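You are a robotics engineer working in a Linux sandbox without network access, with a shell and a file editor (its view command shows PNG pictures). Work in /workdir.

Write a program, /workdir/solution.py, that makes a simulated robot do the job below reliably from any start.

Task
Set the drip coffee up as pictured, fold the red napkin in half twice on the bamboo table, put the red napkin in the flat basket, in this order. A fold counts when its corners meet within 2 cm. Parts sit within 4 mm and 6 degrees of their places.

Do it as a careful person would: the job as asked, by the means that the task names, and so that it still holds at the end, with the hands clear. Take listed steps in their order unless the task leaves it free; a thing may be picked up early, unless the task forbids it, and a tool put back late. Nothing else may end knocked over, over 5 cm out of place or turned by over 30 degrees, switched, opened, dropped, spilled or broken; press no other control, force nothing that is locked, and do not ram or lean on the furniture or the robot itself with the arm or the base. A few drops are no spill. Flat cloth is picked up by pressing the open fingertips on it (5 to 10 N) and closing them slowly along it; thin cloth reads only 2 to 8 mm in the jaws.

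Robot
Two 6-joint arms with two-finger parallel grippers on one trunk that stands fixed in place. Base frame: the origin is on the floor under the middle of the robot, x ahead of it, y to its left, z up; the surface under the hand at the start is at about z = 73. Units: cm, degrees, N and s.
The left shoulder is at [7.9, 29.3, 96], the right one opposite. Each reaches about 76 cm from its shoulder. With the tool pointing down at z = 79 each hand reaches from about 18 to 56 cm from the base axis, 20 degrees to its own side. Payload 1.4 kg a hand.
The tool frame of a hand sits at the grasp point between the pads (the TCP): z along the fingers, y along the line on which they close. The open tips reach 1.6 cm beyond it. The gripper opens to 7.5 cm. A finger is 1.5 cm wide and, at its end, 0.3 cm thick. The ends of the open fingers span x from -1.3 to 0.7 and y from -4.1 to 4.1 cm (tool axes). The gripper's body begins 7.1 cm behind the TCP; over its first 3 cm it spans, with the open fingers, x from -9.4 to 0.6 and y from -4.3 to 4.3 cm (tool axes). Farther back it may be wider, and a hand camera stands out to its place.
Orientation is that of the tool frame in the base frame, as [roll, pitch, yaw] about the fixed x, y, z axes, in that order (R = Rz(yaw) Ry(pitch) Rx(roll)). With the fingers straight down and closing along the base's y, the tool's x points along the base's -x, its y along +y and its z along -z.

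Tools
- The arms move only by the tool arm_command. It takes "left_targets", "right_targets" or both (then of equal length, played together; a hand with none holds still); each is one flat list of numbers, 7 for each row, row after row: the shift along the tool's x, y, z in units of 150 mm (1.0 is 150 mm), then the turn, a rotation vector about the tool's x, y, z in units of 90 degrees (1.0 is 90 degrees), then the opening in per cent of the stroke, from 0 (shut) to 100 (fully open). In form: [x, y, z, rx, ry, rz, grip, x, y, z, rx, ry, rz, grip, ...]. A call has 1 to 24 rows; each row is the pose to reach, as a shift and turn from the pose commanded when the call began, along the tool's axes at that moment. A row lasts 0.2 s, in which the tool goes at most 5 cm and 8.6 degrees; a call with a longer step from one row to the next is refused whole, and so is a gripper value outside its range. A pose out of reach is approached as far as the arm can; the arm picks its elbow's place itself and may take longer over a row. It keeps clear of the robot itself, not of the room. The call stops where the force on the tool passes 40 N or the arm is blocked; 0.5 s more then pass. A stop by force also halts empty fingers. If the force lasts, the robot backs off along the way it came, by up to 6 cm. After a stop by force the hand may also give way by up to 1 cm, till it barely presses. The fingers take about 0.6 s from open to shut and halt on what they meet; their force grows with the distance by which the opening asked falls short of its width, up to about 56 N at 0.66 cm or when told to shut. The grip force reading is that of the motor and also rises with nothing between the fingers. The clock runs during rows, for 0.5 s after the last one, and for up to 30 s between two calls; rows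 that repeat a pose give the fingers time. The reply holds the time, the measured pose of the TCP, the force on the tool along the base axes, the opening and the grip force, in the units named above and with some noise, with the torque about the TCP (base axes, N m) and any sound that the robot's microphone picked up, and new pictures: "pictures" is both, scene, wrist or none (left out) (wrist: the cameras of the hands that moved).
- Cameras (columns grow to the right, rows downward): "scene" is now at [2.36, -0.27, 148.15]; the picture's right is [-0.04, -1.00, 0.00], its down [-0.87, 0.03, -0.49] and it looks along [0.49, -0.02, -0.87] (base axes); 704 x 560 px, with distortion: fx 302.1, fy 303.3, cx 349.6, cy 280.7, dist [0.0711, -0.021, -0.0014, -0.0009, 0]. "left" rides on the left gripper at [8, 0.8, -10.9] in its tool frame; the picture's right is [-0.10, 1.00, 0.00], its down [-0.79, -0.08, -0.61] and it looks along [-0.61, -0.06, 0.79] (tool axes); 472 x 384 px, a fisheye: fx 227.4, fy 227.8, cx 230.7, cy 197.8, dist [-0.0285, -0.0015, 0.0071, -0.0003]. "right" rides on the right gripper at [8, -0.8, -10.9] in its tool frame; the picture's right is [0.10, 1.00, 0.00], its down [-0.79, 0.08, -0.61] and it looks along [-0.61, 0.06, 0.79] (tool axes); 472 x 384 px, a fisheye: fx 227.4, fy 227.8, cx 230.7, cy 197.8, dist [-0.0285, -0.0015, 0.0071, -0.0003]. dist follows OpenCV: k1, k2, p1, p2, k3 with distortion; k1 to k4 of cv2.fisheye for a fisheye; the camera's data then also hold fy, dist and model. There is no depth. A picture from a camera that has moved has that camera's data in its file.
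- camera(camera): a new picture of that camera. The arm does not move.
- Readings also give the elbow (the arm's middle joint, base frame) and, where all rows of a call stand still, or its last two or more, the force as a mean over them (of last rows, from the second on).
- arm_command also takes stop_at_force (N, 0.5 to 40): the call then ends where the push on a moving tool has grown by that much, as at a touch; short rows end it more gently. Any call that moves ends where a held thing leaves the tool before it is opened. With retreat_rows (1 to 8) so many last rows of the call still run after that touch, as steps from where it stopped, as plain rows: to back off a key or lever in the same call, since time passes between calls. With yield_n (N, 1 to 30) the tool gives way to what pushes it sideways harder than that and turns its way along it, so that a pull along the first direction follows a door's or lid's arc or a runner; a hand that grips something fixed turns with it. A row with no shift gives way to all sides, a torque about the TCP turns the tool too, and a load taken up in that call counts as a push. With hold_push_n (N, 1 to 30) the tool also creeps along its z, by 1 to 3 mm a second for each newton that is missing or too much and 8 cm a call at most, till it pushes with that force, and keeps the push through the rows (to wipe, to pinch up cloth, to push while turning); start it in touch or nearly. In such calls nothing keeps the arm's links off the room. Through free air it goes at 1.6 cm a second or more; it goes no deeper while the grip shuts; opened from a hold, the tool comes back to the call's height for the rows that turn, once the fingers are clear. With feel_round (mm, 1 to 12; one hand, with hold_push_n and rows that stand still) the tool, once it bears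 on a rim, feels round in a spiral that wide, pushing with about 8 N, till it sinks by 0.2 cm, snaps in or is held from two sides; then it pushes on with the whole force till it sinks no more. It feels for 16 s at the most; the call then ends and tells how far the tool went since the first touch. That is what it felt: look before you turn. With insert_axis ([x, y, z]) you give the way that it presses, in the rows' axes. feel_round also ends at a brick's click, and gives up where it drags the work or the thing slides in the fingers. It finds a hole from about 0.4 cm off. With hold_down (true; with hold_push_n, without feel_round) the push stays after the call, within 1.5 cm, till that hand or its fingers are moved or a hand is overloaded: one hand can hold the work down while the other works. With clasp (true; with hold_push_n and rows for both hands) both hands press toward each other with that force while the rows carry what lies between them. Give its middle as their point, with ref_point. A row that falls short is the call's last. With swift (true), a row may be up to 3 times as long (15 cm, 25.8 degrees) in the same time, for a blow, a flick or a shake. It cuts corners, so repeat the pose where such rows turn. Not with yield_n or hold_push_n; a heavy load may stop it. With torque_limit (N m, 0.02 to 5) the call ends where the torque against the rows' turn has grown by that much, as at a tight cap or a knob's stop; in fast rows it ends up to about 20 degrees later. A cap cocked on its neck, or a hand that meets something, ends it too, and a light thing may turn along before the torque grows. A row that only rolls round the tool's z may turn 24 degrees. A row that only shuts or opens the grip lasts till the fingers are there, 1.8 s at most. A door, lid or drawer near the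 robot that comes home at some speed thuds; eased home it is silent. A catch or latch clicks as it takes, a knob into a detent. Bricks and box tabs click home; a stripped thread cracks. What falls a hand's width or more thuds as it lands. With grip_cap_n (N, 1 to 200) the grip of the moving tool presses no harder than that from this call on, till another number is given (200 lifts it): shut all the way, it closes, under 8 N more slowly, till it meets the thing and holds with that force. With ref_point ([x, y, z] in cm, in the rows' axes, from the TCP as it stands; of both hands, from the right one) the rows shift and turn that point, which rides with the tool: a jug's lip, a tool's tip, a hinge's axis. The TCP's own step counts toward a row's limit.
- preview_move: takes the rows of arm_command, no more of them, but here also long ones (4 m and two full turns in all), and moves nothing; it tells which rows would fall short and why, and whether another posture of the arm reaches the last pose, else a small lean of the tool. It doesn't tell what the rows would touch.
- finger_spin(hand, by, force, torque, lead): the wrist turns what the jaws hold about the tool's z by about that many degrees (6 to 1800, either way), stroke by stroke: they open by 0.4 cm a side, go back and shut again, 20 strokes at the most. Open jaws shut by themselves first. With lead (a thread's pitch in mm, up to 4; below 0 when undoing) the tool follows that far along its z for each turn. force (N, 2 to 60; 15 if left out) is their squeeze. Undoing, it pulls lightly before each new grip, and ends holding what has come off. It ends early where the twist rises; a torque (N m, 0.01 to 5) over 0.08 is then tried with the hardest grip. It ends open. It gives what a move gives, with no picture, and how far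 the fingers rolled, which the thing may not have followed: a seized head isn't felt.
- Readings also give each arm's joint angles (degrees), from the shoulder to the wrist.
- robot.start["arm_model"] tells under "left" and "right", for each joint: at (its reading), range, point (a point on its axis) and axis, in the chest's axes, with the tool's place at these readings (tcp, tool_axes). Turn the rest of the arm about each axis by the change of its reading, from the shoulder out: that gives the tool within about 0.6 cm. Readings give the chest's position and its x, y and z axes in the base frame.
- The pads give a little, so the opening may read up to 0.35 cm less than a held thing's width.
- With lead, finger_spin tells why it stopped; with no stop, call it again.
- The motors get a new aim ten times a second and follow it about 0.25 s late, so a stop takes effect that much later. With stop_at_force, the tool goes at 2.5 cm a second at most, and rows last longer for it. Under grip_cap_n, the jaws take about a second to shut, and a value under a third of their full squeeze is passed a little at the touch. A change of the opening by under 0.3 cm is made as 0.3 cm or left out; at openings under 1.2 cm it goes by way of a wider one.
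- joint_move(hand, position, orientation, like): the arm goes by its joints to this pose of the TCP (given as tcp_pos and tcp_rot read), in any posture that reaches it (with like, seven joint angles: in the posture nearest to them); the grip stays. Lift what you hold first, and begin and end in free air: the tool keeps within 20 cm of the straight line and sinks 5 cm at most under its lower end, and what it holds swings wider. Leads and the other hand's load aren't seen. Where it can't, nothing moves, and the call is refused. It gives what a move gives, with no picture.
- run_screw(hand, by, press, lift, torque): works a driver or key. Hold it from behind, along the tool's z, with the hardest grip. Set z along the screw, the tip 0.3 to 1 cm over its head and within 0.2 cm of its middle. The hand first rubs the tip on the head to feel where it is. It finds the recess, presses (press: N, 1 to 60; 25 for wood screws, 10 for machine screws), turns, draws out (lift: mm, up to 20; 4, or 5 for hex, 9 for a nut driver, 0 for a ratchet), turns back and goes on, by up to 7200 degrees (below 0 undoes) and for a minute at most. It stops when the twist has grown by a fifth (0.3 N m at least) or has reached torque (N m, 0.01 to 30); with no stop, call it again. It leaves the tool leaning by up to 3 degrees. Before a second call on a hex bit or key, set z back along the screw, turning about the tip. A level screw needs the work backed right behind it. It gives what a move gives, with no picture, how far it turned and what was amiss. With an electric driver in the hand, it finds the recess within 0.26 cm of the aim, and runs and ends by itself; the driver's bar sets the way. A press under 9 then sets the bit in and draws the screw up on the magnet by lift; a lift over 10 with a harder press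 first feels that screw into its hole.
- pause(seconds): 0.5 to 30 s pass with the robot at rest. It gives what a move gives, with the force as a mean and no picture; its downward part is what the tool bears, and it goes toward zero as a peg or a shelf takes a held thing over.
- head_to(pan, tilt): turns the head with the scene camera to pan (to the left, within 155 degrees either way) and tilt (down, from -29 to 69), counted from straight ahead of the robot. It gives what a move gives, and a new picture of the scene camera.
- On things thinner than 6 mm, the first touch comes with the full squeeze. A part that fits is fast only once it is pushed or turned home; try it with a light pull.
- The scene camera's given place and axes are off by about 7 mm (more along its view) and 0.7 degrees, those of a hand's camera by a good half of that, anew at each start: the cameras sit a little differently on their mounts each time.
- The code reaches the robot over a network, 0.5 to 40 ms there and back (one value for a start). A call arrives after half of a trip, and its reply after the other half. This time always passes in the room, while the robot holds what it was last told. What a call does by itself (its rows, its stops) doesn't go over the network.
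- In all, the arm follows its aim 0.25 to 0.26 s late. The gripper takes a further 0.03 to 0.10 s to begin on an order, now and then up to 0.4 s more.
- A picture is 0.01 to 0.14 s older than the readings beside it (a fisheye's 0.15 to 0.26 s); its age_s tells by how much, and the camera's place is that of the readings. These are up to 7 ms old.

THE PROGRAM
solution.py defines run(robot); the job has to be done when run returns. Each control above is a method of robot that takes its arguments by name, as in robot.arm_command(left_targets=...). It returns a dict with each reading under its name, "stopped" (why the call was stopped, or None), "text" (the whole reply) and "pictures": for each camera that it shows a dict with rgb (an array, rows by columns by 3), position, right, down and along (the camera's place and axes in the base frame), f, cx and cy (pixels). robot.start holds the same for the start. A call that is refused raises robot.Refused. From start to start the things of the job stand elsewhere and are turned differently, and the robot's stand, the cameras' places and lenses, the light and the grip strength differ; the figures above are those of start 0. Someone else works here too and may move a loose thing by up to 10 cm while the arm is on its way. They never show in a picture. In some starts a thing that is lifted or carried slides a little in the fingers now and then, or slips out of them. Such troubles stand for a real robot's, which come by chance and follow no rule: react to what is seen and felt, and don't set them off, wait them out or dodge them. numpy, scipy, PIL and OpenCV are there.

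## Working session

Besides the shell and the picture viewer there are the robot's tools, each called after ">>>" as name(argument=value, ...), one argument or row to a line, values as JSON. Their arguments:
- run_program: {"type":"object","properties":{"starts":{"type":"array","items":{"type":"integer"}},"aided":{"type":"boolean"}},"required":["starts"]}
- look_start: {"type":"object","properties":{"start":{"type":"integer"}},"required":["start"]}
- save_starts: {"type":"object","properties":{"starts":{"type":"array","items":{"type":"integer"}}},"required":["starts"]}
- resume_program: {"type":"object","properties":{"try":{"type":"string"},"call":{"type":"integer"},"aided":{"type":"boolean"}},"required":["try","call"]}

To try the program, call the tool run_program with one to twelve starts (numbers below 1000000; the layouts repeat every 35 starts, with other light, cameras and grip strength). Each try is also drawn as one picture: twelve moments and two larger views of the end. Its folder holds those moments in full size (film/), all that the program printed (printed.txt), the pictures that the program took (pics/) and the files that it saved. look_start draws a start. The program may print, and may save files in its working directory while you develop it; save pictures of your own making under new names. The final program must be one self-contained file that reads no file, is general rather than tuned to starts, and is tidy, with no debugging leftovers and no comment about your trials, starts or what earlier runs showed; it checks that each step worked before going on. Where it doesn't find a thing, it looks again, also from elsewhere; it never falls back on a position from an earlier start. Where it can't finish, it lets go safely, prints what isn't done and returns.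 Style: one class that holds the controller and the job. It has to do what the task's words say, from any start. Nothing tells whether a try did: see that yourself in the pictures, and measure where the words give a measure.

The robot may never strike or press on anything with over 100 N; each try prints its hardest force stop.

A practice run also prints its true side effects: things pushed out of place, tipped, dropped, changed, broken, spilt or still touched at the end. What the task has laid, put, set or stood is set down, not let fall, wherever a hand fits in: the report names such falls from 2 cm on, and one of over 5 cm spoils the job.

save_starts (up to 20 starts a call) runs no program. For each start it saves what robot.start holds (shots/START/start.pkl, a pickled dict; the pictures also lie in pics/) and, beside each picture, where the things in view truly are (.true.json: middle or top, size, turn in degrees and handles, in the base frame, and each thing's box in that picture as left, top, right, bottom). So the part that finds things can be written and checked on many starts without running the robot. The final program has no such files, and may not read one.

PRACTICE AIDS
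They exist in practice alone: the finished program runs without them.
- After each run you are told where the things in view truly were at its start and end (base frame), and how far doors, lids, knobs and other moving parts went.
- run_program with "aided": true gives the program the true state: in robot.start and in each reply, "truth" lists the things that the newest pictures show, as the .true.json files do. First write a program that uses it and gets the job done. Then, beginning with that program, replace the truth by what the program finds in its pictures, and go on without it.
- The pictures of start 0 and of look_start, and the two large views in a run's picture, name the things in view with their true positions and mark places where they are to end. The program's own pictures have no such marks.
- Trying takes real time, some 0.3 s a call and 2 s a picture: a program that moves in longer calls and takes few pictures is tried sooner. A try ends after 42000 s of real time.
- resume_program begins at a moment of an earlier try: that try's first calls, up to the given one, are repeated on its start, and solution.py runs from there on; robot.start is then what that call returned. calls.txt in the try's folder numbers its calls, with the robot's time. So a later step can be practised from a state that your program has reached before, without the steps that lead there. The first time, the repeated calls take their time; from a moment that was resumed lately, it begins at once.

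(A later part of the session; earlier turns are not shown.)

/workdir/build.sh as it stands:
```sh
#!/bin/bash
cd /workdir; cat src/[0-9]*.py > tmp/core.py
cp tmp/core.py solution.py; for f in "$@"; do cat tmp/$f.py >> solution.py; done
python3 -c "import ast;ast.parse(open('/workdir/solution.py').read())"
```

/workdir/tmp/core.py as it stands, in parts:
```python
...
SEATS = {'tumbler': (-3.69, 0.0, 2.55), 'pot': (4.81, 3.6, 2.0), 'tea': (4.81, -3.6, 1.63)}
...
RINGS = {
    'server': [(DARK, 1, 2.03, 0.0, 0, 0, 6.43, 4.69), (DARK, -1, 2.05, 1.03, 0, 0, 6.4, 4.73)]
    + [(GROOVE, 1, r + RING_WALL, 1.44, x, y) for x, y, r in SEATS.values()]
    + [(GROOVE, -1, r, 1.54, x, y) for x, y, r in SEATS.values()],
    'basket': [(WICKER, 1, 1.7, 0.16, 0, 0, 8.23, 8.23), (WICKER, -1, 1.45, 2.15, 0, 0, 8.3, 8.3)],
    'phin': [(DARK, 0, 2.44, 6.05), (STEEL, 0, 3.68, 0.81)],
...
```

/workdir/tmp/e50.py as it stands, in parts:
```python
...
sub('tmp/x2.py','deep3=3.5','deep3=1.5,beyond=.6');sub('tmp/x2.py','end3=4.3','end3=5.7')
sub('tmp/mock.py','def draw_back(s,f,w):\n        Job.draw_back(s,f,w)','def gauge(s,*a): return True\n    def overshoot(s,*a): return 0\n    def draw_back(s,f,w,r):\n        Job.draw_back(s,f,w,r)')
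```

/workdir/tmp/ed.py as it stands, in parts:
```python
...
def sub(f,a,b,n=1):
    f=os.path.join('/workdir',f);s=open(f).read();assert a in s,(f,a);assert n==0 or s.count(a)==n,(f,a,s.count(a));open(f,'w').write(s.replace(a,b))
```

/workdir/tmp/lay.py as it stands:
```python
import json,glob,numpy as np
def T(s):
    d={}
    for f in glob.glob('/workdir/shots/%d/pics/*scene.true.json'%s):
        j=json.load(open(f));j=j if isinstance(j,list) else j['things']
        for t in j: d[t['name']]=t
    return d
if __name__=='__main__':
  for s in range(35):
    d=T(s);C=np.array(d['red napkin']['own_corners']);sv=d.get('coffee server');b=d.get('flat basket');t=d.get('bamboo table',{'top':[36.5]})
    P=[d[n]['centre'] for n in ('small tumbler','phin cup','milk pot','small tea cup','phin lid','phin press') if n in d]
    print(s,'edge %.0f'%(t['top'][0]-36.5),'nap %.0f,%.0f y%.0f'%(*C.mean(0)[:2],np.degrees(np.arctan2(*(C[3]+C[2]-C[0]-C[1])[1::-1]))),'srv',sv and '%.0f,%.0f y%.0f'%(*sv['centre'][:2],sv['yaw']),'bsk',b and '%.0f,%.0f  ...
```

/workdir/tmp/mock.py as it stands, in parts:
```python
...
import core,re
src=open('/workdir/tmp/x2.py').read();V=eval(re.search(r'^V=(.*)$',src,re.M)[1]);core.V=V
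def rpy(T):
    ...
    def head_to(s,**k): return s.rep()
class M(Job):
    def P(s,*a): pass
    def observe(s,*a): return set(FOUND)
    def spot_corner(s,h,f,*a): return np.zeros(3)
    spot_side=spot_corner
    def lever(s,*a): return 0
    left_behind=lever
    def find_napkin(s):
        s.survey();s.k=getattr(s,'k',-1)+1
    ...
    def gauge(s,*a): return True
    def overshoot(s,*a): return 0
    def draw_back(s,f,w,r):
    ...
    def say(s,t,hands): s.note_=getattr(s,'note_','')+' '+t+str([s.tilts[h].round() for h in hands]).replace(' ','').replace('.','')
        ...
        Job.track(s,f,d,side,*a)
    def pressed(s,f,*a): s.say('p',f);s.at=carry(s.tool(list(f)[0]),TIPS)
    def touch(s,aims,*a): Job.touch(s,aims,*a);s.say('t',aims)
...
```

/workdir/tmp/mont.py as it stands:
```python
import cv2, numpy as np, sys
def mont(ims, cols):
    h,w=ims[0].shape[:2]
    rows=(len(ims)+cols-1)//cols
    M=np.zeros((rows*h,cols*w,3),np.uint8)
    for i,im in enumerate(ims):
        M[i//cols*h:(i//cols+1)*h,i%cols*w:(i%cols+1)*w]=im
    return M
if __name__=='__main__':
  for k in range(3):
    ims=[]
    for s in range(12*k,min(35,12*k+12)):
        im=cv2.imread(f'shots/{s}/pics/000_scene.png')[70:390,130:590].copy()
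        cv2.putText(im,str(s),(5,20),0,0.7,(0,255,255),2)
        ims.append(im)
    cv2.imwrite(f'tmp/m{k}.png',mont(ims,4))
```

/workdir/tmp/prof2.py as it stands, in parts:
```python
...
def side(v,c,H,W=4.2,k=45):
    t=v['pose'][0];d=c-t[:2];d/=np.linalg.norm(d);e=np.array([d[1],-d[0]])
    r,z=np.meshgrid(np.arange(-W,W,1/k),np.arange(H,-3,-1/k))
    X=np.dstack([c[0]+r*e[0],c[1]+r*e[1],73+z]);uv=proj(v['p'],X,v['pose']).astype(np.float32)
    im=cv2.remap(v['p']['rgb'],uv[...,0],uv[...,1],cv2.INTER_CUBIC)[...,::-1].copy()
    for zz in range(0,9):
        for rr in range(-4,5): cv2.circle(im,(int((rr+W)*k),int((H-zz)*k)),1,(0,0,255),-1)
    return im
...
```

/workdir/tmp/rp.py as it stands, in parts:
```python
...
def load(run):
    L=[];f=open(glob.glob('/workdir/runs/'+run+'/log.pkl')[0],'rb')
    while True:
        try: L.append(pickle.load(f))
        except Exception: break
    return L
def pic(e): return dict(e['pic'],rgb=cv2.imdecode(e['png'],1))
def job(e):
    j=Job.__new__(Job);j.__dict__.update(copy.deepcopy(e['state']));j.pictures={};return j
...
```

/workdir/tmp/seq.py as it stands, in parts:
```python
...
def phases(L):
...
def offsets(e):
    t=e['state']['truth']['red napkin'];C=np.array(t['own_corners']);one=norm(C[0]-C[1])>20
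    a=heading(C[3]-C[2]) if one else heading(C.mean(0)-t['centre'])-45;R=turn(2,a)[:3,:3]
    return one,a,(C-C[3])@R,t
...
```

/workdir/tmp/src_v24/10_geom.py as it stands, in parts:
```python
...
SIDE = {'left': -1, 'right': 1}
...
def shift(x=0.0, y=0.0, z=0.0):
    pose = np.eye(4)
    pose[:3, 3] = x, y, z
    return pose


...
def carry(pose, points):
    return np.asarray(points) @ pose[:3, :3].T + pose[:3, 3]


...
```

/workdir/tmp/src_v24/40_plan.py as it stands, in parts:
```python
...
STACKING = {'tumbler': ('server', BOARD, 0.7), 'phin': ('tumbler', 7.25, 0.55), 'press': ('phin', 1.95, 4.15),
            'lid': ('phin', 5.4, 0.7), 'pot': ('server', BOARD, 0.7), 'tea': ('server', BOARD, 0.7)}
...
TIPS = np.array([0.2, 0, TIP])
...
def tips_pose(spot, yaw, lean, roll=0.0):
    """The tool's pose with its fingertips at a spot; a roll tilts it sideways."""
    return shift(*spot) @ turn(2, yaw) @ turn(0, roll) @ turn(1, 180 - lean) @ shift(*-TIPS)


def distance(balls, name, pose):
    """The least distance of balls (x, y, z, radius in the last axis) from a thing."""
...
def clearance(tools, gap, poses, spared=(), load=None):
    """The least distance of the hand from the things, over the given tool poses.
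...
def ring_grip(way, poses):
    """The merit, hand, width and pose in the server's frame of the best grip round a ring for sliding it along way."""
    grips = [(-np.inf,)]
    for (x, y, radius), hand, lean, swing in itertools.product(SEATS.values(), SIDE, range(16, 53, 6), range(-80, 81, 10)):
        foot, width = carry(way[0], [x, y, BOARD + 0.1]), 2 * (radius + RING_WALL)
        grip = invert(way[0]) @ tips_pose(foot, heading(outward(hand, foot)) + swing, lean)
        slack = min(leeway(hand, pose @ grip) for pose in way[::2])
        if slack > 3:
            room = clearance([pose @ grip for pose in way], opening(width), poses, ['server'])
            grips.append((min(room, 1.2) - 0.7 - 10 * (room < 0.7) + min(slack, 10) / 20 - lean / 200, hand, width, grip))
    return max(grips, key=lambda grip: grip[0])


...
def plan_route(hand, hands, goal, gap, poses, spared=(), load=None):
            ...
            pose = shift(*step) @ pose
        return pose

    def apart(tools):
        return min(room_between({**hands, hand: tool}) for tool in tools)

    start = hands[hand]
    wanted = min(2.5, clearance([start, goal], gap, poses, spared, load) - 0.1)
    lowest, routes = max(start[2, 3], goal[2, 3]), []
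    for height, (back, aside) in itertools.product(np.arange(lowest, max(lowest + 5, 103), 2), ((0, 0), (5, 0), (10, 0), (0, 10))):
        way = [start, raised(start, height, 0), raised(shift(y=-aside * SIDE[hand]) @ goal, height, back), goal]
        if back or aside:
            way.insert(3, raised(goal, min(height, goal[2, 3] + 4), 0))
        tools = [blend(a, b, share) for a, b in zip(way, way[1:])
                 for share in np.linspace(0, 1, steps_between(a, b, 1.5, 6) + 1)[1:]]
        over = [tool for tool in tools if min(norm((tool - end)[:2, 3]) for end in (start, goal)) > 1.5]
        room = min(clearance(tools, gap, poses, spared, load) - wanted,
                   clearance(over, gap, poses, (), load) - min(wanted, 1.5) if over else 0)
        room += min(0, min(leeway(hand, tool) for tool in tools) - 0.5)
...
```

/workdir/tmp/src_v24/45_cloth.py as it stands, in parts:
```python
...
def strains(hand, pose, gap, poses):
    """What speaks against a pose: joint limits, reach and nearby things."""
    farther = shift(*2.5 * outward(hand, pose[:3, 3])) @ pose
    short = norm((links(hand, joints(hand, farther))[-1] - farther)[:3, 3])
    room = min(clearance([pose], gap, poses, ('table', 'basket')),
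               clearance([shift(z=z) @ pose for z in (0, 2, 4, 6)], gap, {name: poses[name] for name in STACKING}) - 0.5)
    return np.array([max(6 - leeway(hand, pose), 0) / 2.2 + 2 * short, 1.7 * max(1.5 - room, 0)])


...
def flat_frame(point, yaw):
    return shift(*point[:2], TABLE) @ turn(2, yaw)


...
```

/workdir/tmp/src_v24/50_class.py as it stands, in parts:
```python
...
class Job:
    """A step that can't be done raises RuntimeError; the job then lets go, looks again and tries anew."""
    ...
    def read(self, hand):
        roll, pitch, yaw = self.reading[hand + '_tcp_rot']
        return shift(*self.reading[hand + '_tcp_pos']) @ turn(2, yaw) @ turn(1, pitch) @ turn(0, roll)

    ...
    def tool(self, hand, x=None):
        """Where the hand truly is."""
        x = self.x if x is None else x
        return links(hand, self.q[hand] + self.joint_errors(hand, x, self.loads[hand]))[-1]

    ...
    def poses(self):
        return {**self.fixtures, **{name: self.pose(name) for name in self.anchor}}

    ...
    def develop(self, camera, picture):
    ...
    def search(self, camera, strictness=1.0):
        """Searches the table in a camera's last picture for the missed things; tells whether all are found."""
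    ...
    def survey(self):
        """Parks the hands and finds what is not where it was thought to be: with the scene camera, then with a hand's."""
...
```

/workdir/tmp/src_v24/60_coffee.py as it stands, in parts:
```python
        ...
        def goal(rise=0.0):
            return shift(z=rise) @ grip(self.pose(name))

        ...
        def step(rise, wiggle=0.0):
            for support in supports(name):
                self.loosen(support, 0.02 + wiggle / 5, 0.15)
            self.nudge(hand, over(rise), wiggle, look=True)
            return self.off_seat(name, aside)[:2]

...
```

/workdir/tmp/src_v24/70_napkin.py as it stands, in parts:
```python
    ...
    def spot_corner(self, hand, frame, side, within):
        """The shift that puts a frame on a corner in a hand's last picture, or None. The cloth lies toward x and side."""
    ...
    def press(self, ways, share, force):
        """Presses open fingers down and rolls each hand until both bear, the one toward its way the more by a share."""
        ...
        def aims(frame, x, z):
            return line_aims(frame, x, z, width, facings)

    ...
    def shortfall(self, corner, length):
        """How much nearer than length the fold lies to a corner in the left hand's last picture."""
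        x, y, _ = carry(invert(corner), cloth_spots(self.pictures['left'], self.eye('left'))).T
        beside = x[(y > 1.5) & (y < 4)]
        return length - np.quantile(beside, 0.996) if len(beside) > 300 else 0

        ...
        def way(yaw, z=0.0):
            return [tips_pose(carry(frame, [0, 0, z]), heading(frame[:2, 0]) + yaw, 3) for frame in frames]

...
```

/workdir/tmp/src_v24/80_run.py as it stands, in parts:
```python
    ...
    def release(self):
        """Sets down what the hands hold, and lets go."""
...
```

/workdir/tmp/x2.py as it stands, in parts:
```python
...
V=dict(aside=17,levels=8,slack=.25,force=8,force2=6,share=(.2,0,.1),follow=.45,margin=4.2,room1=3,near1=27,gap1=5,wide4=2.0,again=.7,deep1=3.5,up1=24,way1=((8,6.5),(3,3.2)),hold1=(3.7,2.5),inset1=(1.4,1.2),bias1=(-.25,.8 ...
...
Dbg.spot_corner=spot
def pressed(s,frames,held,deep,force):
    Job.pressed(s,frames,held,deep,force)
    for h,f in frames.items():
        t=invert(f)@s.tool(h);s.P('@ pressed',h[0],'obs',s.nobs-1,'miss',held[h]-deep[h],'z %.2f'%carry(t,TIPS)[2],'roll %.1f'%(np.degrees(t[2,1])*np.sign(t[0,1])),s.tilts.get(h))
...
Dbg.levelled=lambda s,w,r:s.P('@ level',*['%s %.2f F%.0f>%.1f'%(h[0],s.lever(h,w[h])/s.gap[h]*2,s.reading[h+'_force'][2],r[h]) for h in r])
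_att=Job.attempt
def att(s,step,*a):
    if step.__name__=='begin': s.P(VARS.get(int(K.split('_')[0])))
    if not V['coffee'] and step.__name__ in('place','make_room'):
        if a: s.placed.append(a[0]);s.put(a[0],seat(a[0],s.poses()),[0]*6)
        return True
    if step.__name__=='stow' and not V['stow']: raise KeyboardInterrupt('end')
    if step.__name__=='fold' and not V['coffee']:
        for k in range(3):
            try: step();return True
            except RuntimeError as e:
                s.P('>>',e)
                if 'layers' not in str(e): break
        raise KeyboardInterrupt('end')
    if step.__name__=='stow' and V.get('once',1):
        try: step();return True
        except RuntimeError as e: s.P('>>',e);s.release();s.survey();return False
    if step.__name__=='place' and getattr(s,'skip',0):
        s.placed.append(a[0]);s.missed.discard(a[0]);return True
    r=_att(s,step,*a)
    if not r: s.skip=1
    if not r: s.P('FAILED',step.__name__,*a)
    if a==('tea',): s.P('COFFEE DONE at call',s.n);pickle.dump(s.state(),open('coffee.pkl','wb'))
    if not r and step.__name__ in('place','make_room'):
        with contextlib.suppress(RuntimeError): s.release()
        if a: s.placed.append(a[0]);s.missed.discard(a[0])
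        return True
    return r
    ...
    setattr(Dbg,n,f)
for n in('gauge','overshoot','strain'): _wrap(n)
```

```bash
cd /workdir; cp tmp/x2.py tmp/x2_old.py; python3 - <<'E'
import re
s=open('tmp/x2.py').read()
s=re.sub(r'^V=dict\(.*$','V=dict(coffee=1,cap=800,stow=1)',s,flags=re.M)
a=s.index('def pressed(');b=s.index('_att=Job.attempt')
s=s[:a]+'''def press(s,ways,share,force):
    Job.press(s,ways,share,force)
    for h in ways: s.P('@ pressed',h[0],'obs',s.nobs-1,'miss [0 0] z %.2f'%carry(s.tool(h),TIPS)[2],'roll %.1f'%(s.lever(h,ways[h])/s.gap[h]*2),s.tilts.get(h))
Dbg.press=press
'''+s[b:]
s=s.replace("'overshoot'","'shortfall'")
s=s.replace("""    if step.__name__=='stow' and V.get('once',1):
        try: step();return True
        except RuntimeError as e: s.P('>>',e);s.release();s.survey();return False
""","")
open('tmp/x2.py','w').write(s)
m=open('tmp/mock.py').read()
m=m.replace("src=open('/workdir/tmp/x2.py').read();V=eval(re.search(r'^V=(.*)$',src,re.M)[1]);core.V=V","V=dict(far=47,stow=1)")
m=m.replace("def overshoot(s,*a)","def shortfall(s,*a)")
m=m.replace("def pressed(s,f,*a): s.say('p',f);s.at=carry(s.tool(list(f)[0]),TIPS)","def press(s,f,*a): Job.press(s,f,*a);s.say('p',f);s.at=carry(s.tool(list(f)[0]),TIPS)")
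open('tmp/mock.py','w').write(m)
E
cat > tmp/vars.py <<'E'

VARS={}
E
./build.sh dbg vars x2; cd tmp; cat plan2.py | head -40; time python3 mock.py 0 28 9 2>&1 | cut -c1-400
```

```text
import sys,pickle,time;sys.path.insert(0,'/workdir/tmp')
from core import *
from lay import T
np.set_printoptions(precision=0,suppress=True,linewidth=200)
LY=pickle.load(open('/workdir/tmp/layouts.pkl','rb'))
def world(s):
    P=dict(LY[s]);P.pop('napkin',None)
    for n in STACKING: P[n]=seat(n,P)
    P['table']=shift(z=TABLE);P['card']=shift(*P['server'][:3,3])@CARD
    d=T(s);C=np.array(d['red napkin']['own_corners']);edge=d.get('bamboo table',{'top':[70]})['top'][0]-35.3
    return P,C,edge
if __name__=='__main__':
  for s in map(int,sys.argv[1:]):
    P,C,edge=world(s);H=side_frame(C[0],C[1]);t0=time.time()
    print('layout',s,'edge',edge,'near',C[:2,:2].ravel())
    for hand in SIDE:
        for f in (1,-1):
            r=[ease(corner_aims(H,x,z,27,{hand:f}),P,level=[hand]*(z==0))[1:] for x,z in ((1.5,0),(8,31))]
            print('  pinch1',hand,f,[(t[hand],round(c,1)) for t,c in r])
    for th in (0,20,40):
        S=flat_frame([0,0],th-90);pts=np.array([[x,y,0] for x in (0,9,19) for y in (-15,-7,0,7,15)])
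        S=shift(max(edge+2,26)-carry(S,pts)[:,0].min(),-10)@S
        while distance(np.column_stack([carry(S,pts),0*pts[:,0]]),'server',P['server'])<2.5 or S[1,3]<P['server'][1,3]+10: S=shift(y=1)@S
        out=[];g=None
        for x,z in ((-3,31),(18,11),(2,1)):
            _,g,c=ease(corner_aims(S,x,z,27,{'left':1,'right':1}),P,g);out.append((g['left'],g['right'],round(c,1)))
        print(' th',th,S[:2,3],*out)
        E=S@shift(7.2,-15)@turn(2,90)
        for fl,fr in itertools.product((1,-1),(1,-1)):
            out=[];g=None
            for x,z,lv in ((2,0,['left']),(6,31,[]),(18,11,[]),(2,1.5,[])):
                _,g,c=ease(corner_aims(E,x,z,10,{'left':fl,'right':fr}),P,g,lv);out.append(round(c,1))
                if z==0: out+=[g['left'],g['right']]
            print('    fold2',fl,fr,*out)
    print(time.time()-t0)
0 t197 n91  | first  at [45. 24.] th10 | secon  | stow   p[[0,21,0],[0,21,0]] [[-8,29,0],[23,23,0]] t[[0,4,0]] p[[0,8,0]] p[[-0,20,0]] a[[-0,6,-0],[-1,48,2]] a[[-0,6,0],[-1,48,2]] a[[-0,6,0],[-1,48,2]] a[[-2,7,-0],[-4,48,1]] a[[-2,12,0],[-9,44,2]] [[-10,44,7]] [[-0,6,0]] t[[0,4,0]] p[[0,10,-0]] p[[0,10,-0]] sw[37. -5.] p[[-0,10,0]] [[-0,10,0]]
28 t198 n92  | first  at [50. 27.] th10 | secon  | stow   p[[0,22,0],[0,22,0]] [[-6,33,0],[23,35,0]] t[[0,4,0]] p[[0,8,0]] p[[-0,20,0]] a[[0,6,0],[1,48,-2]] a[[1,6,0],[1,48,-2]] a[[1,6,0],[1,48,-1]] a[[1,6,0],[1,48,-1]] a[[1,6,0],[1,48,-1]] [[1,48,-1]] [[0,6,0]] t[[0,4,0]] p[[-0,10,-0]] p[[-0,10,-0]] sw[44. -1.] p[[-0,10,0]] [[-1,21,0]]
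9 t210 n99  | first  at [54. 13.] th10 | secon  | stow   t[[-0,5,0],[-0,12,0]] p[[0,24,0],[0,24,0]] [[-22,41,-0],[11,36,0]] t[[0,4,0]] p[[0,8,0]] p[[-0,20,0]] a[[0,7,0],[0,47,0]] a[[0,7,0],[0,47,0]] a[[0,7,0],[0,47,1]] a[[1,7,0],[0,47,1]] a[[1,7,0],[0,47,1]] [[0,47,1]] [[0,6,0]] t[[0,4,0]] p[[-0,10,-0]] p[[-0,10,-0]] sw[45.  0.] p[[-0,10,0]] [[-1,19,-0]]
real	0m40.468s
user	0m39.962s
sys	0m0.225s
```

```bash
cd /workdir; awk 'length>120 {print FILENAME":"FNR": "$0}' src/*.py; cat tmp/ed.py
```

```text
src/10_geom.py:108: ARM_BALLS = np.array([[1, 0, 0, 22, 6.5], [2, 2, 0, 5, 7.5], [2, 11, 0, 6, 5.5], [2, 19, 0, 6, 5.3], [3, 1, 0, 0.5, 5.2],
src/35_search.py:97:         power = abs(np.exp(2j * np.pi * np.outer(in_x, xs)) @ (red * weights) @ np.exp(2j * np.pi * np.outer(ys, in_y))) ** 2
src/40_plan.py:19: HAND_BALLS = np.array([[x, y, -8.2, r] for x, r in ((-0.6, 1.3), (-4.4, 1.3), (-6.4, 1.5), (-8.4, 2.0)) for y in (-3.9, -2, 0, 2, 3.9)]
src/40_plan.py:101:     """The best merit, hand, lean, and yaws for taking a part and setting it at foot; the merit is over 0 if it can be done."""
src/40_plan.py:127:                  *(distance(np.append(spot, 0), name, pose) for name, pose in poses.items() if name in RINGS)) for spot in spots]
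src/40_plan.py:144:     for (x, y, radius), hand, lean, swing in itertools.product(SEATS.values(), SIDE, range(16, 53, 6), range(-80, 81, 10)):
src/40_plan.py:150:             grips.append((min(room, 1.2) - 0.7 - 10 * (room < 0.7) + min(slack, 10) / 20 - lean / 200, hand, width, grip))
src/40_plan.py:161:         if all(distance(balls[1:], name, pose) > min(1.0, distance(balls[0], name, pose)) for name, pose in others.items()) \
src/40_plan.py:198:     for height, (back, aside) in itertools.product(np.arange(lowest, max(lowest + 5, 103), 2), ((0, 0), (5, 0), (10, 0), (0, 10))):
src/45_cloth.py:21:                clearance([shift(z=z) @ pose for z in (0, 2, 4, 6)], gap, {name: poses[name] for name in STACKING}) - 0.5)
src/45_cloth.py:28:     Also returns these tilts. The hands in level keep both fingertips equally high. fixed holds the pose of a hand that stays.
src/45_cloth.py:32:         return {hand: tips_pose(spot, yaw + tilts[hand][0], *tilts[hand][1:]) for hand, (spot, yaw) in aims.items()}, tilts
src/45_cloth.py:39:             parts += [(tilt - [0, upright, 0]) / ([15, 10, 1] if hand in level else [30, 40, 30]), strains(hand, shift(*onward) @ tools[hand], gap, poses)]
src/45_cloth.py:82:         sites.append((np.sum(np.maximum(np.subtract(reaches, [56, 48, 50]), 0) ** 2) / 10 + slant / 10 + abs(y - 10) / 50
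src/50_class.py:20: FOUND = {'server': 0.5, 'phin': 0.35, 'lid': 0.45, 'tea': 0.18, 'press': 0.38, 'pot': 0.25, 'tumbler': 0.24, 'basket': 0.38}
src/50_class.py:235:         """Parks the hands and finds what is not where it was thought to be: with the scene camera, then with a hand's."""
src/60_coffee.py:30:         """Whether a thing is where it is thought to be; if the hand's last picture missed it, it looks from higher up."""
src/70_napkin.py:26:         """The shift that puts a frame on a corner in a hand's last picture, or None. The cloth lies toward x and side."""
src/70_napkin.py:51:         """Learns a hand's height from how large the check looks beside a corner; tells whether that corner lies flat."""
import os
def sub(f,a,b,n=1):
    f=os.path.join('/workdir',f);s=open(f).read();assert a in s,(f,a);assert n==0 or s.count(a)==n,(f,a,s.count(a));open(f,'w').write(s.replace(a,b))
```

```bash
cd /workdir/tmp; cat > tidy2.py <<'E'
from ed import sub
sub('src/10_geom.py','''ARM_BALLS = np.array([[1, 0, 0, 22, 6.5], [2, 2, 0, 5, 7.5], [2, 11, 0, 6, 5.5], [2, 19, 0, 6, 5.3], [3, 1, 0, 0.5, 5.2],
                      [4, 0, 0, 6, 4.3], [4, 0, 0, 0, 4], [6, -4.4, 0, -15, 3.8], [6, -2, 0, -1.5, 2.2],
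                      *([6, x, y, -7.5, 2.8] for x in (-2, -7) for y in (-3.5, 0, 3.5)),
''','''ARM_BALLS = np.array([[1, 0, 0, 22, 6.5], [2, 2, 0, 5, 7.5], [2, 11, 0, 6, 5.5], [2, 19, 0, 6, 5.3],
                      [3, 1, 0, 0.5, 5.2], [4, 0, 0, 6, 4.3], [4, 0, 0, 0, 4], [6, -4.4, 0, -15, 3.8],
                      [6, -2, 0, -1.5, 2.2], *([6, x, y, -7.5, 2.8] for x in (-2, -7) for y in (-3.5, 0, 3.5)),
''')
sub('src/35_search.py','''        power = abs(np.exp(2j * np.pi * np.outer(in_x, xs)) @ (red * weights) @ np.exp(2j * np.pi * np.outer(ys, in_y))) ** 2
''','''        wave_x, wave_y = np.exp(2j * np.pi * np.outer(in_x, xs)), np.exp(2j * np.pi * np.outer(ys, in_y))
        power = abs(wave_x @ (red * weights) @ wave_y) ** 2
''')
sub('src/40_plan.py','''(-8.4, 2.0)) for y in (-3.9, -2, 0, 2, 3.9)]
                      + [[-4.4, 0, z, 3.3] for z in (-12, -17, -22)]
''','''(-8.4, 2.0))
                       for y in (-3.9, -2, 0, 2, 3.9)] + [[-4.4, 0, z, 3.3] for z in (-12, -17, -22)]
''')
sub('src/40_plan.py','''"""The best merit, hand, lean, and yaws for taking a part and setting it at foot; the merit is over 0 if it can be done."""''',
'''"""The best merit (over 0 if it can be done), hand, lean and yaws for taking a part and setting it at foot."""''')
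sub('src/40_plan.py','''for name, pose in poses.items() if name in RINGS)) for spot in spots]''','''for name, pose in poses.items() if name in RINGS))
             for spot in spots]''')
sub('src/40_plan.py','''    grips = [(-np.inf,)]
    for (x, y, radius), hand, lean, swing in itertools.product(SEATS.values(), SIDE, range(16, 53, 6), range(-80, 81, 10)):
''','''    grips, leans, swings = [(-np.inf,)], range(16, 53, 6), range(-80, 81, 10)
    for (x, y, radius), hand, lean, swing in itertools.product(SEATS.values(), SIDE, leans, swings):
''')
sub('src/40_plan.py','''            grips.append((min(room, 1.2) - 0.7 - 10 * (room < 0.7) + min(slack, 10) / 20 - lean / 200, hand, width, grip))
''','''            merit = min(room, 1.2) - 0.7 - 10 * (room < 0.7) + min(slack, 10) / 20 - lean / 200
            grips.append((merit, hand, width, grip))
''')
sub('src/40_plan.py','''        if all(distance(balls[1:], name, pose) > min(1.0, distance(balls[0], name, pose)) for name, pose in others.items()) \\
                and distance(np.column_stack([cloth, np.ones(len(cloth))]), 'server', way[-1]) > 0:
''','''        free = all(distance(balls[1:], *other) > min(1.0, distance(balls[0], *other)) for other in others.items())
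        if free and distance(np.column_stack([cloth, np.ones(len(cloth))]), 'server', way[-1]) > 0:
''')
sub('src/40_plan.py','''    lowest, routes = max(start[2, 3], goal[2, 3]), []
    for height, (back, aside) in itertools.product(np.arange(lowest, max(lowest + 5, 103), 2), ((0, 0), (5, 0), (10, 0), (0, 10))):
''','''    lowest, detours, routes = max(start[2, 3], goal[2, 3]), ((0, 0), (5, 0), (10, 0), (0, 10)), []
    for height, (back, aside) in itertools.product(np.arange(lowest, max(lowest + 5, 103), 2), detours):
''')
sub('src/45_cloth.py','''    room = min(clearance([pose], gap, poses, ('table', 'basket')),
               clearance([shift(z=z) @ pose for z in (0, 2, 4, 6)], gap, {name: poses[name] for name in STACKING}) - 0.5)
''','''    rising, parts = [shift(z=z) @ pose for z in (0, 2, 4, 6)], {name: poses[name] for name in STACKING}
    room = min(clearance([pose], gap, poses, ('table', 'basket')), clearance(rising, gap, parts) - 0.5)
''')
sub('src/45_cloth.py','''    Also returns these tilts. The hands in level keep both fingertips equally high. fixed holds the pose of a hand that stays.
''','''    Also returns these tilts. The hands in level keep both fingertips equally high, and fixed holds the pose
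    of a hand that stays where it is.
''')
sub('src/45_cloth.py','''        return {hand: tips_pose(spot, yaw + tilts[hand][0], *tilts[hand][1:]) for hand, (spot, yaw) in aims.items()}, tilts
''','''        tools = {hand: tips_pose(spot, yaw + tilts[hand][0], *tilts[hand][1:]) for hand, (spot, yaw) in aims.items()}
        return tools, tilts
''')
sub('src/45_cloth.py','''[30, 40, 30]), strains(hand''','''[30, 40, 30]),
                      strains(hand''')
sub('src/45_cloth.py','''        sites.append((np.sum(np.maximum(np.subtract(reaches, [56, 48, 50]), 0) ** 2) / 10 + slant / 10 + abs(y - 10) / 50
                      + 10 * max(-room, 0) + 5 * max(balls[:, 1].max() - limit, 0), len(sites), site))
''','''        stretch = np.sum(np.maximum(np.subtract(reaches, [56, 48, 50]), 0) ** 2)
        crowding = 10 * max(-room, 0) + 5 * max(balls[:, 1].max() - limit, 0)
        sites.append((crowding + (stretch + slant) / 10 + abs(y - 10) / 50, len(sites), site))
''')
sub('src/50_class.py',''''tumbler': 0.24, 'basket': 0.38}''',''''tumbler': 0.24,
         'basket': 0.38}''')
sub('src/50_class.py','''"""Parks the hands and finds what is not where it was thought to be: with the scene camera, then with a hand's."""''',
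'''"""Parks the hands and finds what is not where it was: with the scene camera, then with a hand's."""''')
sub('src/60_coffee.py','''"""Whether a thing is where it is thought to be; if the hand's last picture missed it, it looks from higher up."""''',
'''"""Whether a thing is where it should be; if the hand's last picture missed it, it looks from higher up."""''')
sub('src/70_napkin.py','''"""The shift that puts a frame on a corner in a hand's last picture, or None. The cloth lies toward x and side."""''',
'''"""The shift that puts a frame on a corner in a hand's last picture, or None; cloth lies toward x and side."""''')
sub('src/70_napkin.py','''"""Learns a hand's height from how large the check looks beside a corner; tells whether that corner lies flat."""''',
'''"""Learns a hand's height from how large the check looks beside a corner; tells whether it lies flat there."""''')
E
python3 tidy2.py; cd ..; awk 'length>120 {print FILENAME":"FNR": "$0}' src/*.py; ./build.sh dbg vars x2; cd tmp; python3 -m pyflakes core.py 2>&1 | head; 
python3 - <<'E'
import ast,re
s=open('/workdir/tmp/core.py').read();t=ast.parse(s)
names=[n.name for n in ast.walk(t) if isinstance(n,(ast.FunctionDef,ast.ClassDef))]+[x.id for n in t.body if isinstance(n,ast.Assign) for y in n.targets for x in ast.walk(y) if isinstance(x,ast.Name)]
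print([n for n in names if len(re.findall(r'\b'+n+r'\b',s))<2])
E
mkdir -p t_start1; cd t_start1; cp ../../solution.py core.py; sed 's/class M(Job)/class M(Dbg)/; s/def press(s,f,\*a): Job.press/def press(s,f,*a): Dbg.press/; s/def shortfall(s,\*a): return 0//; s/def P(s,\*a): pass//' ../mock.py > mock2.py; sed "s#sys.path.insert(0,'/workdir/tmp')#sys.path.append('/workdir/tmp')#" ../plan2.py > plan2.py; python3 mock2.py 5 2>&1 | cut -c1-300; grep '@' out.txt | head -30
```

```text
python3.13: No module named pyflakes
['__init__']
Traceback (most recent call last):
  File "/workdir/tmp/t_start1/mock2.py", line 71, in dry
    try: j.find_napkin();getattr(j,st)()
                         ~~~~~~~~~~~~~^^
  File "/workdir/tmp/t_start1/core.py", line 1783, in second_fold
    beyond += weight and weight * self.shortfall(ends['left'], length)
                                  ~~~~~~~~~~~~~~^^^^^^^^^^^^^^^^^^^^^^
  File "/workdir/tmp/t_start1/core.py", line 2047, in f
    t=carry(s.tool('left'),TIPS);r=getattr(Job,n)(s,*a);s.P('@',n,'%.2f'%float(r),'obs',s.nobs-1,carry(s.tool('left'),TIPS)-t if n=='gauge' else '');return r
                                   ~~~~~~~~~~~~~~^^^^^^
  File "/workdir/tmp/t_start1/core.py", line 1746, in shortfall
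    x, y, _ = carry(invert(corner), cloth_spots(self.pictures['left'], self.eye('left'))).T
                                                ~~~~~~~~~~~~~^^^^^^^^
KeyError: 'left'
5 t109 n52  | first  at [54. 13.] th10  p[[0,21,0],[0,21,0]] [[-22,41,0],[11,37,0]] t[[0,4,0]] p[[0,8,0]] p[[-0,20,0]] a[[0,7,0],[0,47,0]] a[[0,7,0],[0,47,0]] a[[0,7,0],[0,47,1]] a[[1,7,0],[0,47,1]]
@ pressed l obs -1 miss [0 0] z 73.05 roll 0.0 [ 0. 21.  0.]
@ pressed r obs -1 miss [0 0] z 73.05 roll 0.0 [ 0. 21.  0.]
@ strain 0.00 obs -1 
@ strain 0.00 obs -1 
@ pressed l obs -1 miss [0 0] z 73.04 roll 0.0 [0. 8. 0.]
@ pressed r obs -1 miss [0 0] z 73.05 roll 0.0 [-0. 20.  0.]
@ strain 0.00 obs -1 
@ strain 0.00 obs -1 
@ strain 0.00 obs -1 
@ strain 0.00 obs -1 
```

```bash
cd /workdir/tmp; cat rp.py | head -30; python3 - <<'E'
from seq import *
import solution_test if False else os
E
python3 - <<'E'
from seq import *
L=load('051_start1157');E=[e for e in L if 'second_fold' in e['where'] and e['cam']=='left'];i=max(n for n,e in enumerate(E) if e['where'].endswith('open_toward'))
pl=[x for t_,x in phases(L) if t_=='pinl'][-1];a=offsets(pl)[1]
for e in E[i-5:i]:
    j=job(e);p=j.develop('left',pic(e));C=np.array(e['state']['truth']['red napkin']['own_corners']);fr=flat_frame(C[3],a+180);k=j.spot_corner('left',fr,1,4)
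    print(e['where'],k,None if k is None else j.shortfall(shift(*k)@fr,15.75))
E
```

```text
import pickle,cv2,numpy as np,sys,glob,copy
sys.path.insert(0,'/workdir/tmp')
import core as c
from core import *
from mont import mont
from shapefit import drawfit,NM
np.set_printoptions(precision=2,suppress=True,linewidth=170)
def load(run):
    L=[];f=open(glob.glob('/workdir/runs/'+run+'/log.pkl')[0],'rb')
    while True:
        try: L.append(pickle.load(f))
        except Exception: break
    return L
def pic(e): return dict(e['pic'],rgb=cv2.imdecode(e['png'],1))
def job(e):
    j=Job.__new__(Job);j.__dict__.update(copy.deepcopy(e['state']));j.pictures={};return j
def show(j,cam,sc=2,names=None):
    p=j.pictures[cam];P={n:j.pose(n) for n in j.anchor}
    return drawfit(p,p['rgb'],j.eye(cam),P,sc,names)
def crop(j,cam,name,im,sc,half=110,z=3):
    u=project(j.pictures[cam],carry(invert(j.eye(cam))@j.pose(name),[0,0,z]))
    x,y=int(u[0]*sc),int(u[1]*sc);h=int(half*sc)
    im=cv2.copyMakeBorder(im,h,h,h,h,0);return im[max(y,0):max(y,0)+2*h,max(x,0):max(x,0)+2*h]
if __name__=='__main__':
    L=load(sys.argv[1]);name=sys.argv[2];ims=[];sc=float(sys.argv[3]);half=int(sys.argv[4])
    for a in sys.argv[5:]:
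        raw=a.endswith('r');e=L[int(a.rstrip('r'))];j=job(e);j.observe(e['cam'],pic(e))
        im=show(j,e['cam'],sc,['basket'] if raw else None)
        if raw: im=cv2.resize(pic(e)['rgb'][...,::-1],None,fx=sc,fy=sc,interpolation=cv2.INTER_CUBIC)
        if name!='all': im=crop(j,e['cam'],name,im,sc,half)
second_fold>lead [ 1.51 -0.34  0.  ] -1.6118166968014584
second_fold>lead [ 1.52 -0.19  0.  ] -0.01642205303329014
second_fold>lead [ 1.53 -0.04  0.  ] -0.34382262222232995
second_fold>lead [1.73 0.11 0.  ] -1.0244420283077176
second_fold>lead [1.48 0.06 0.  ] -0.46125761204699955  File "<stdin>", line 2
    import solution_test if False else os
                         ^^
SyntaxError: invalid syntax
```

```bash
cd /workdir; ./build.sh dbg vars x2; rm -rf tmp/t_start1; rm -rf tmp/src_v24; cp -r src tmp/src_v24; df -h /workdir | tail -1
```

```text
/dev/vda        252G   25G   57G  31% /
```

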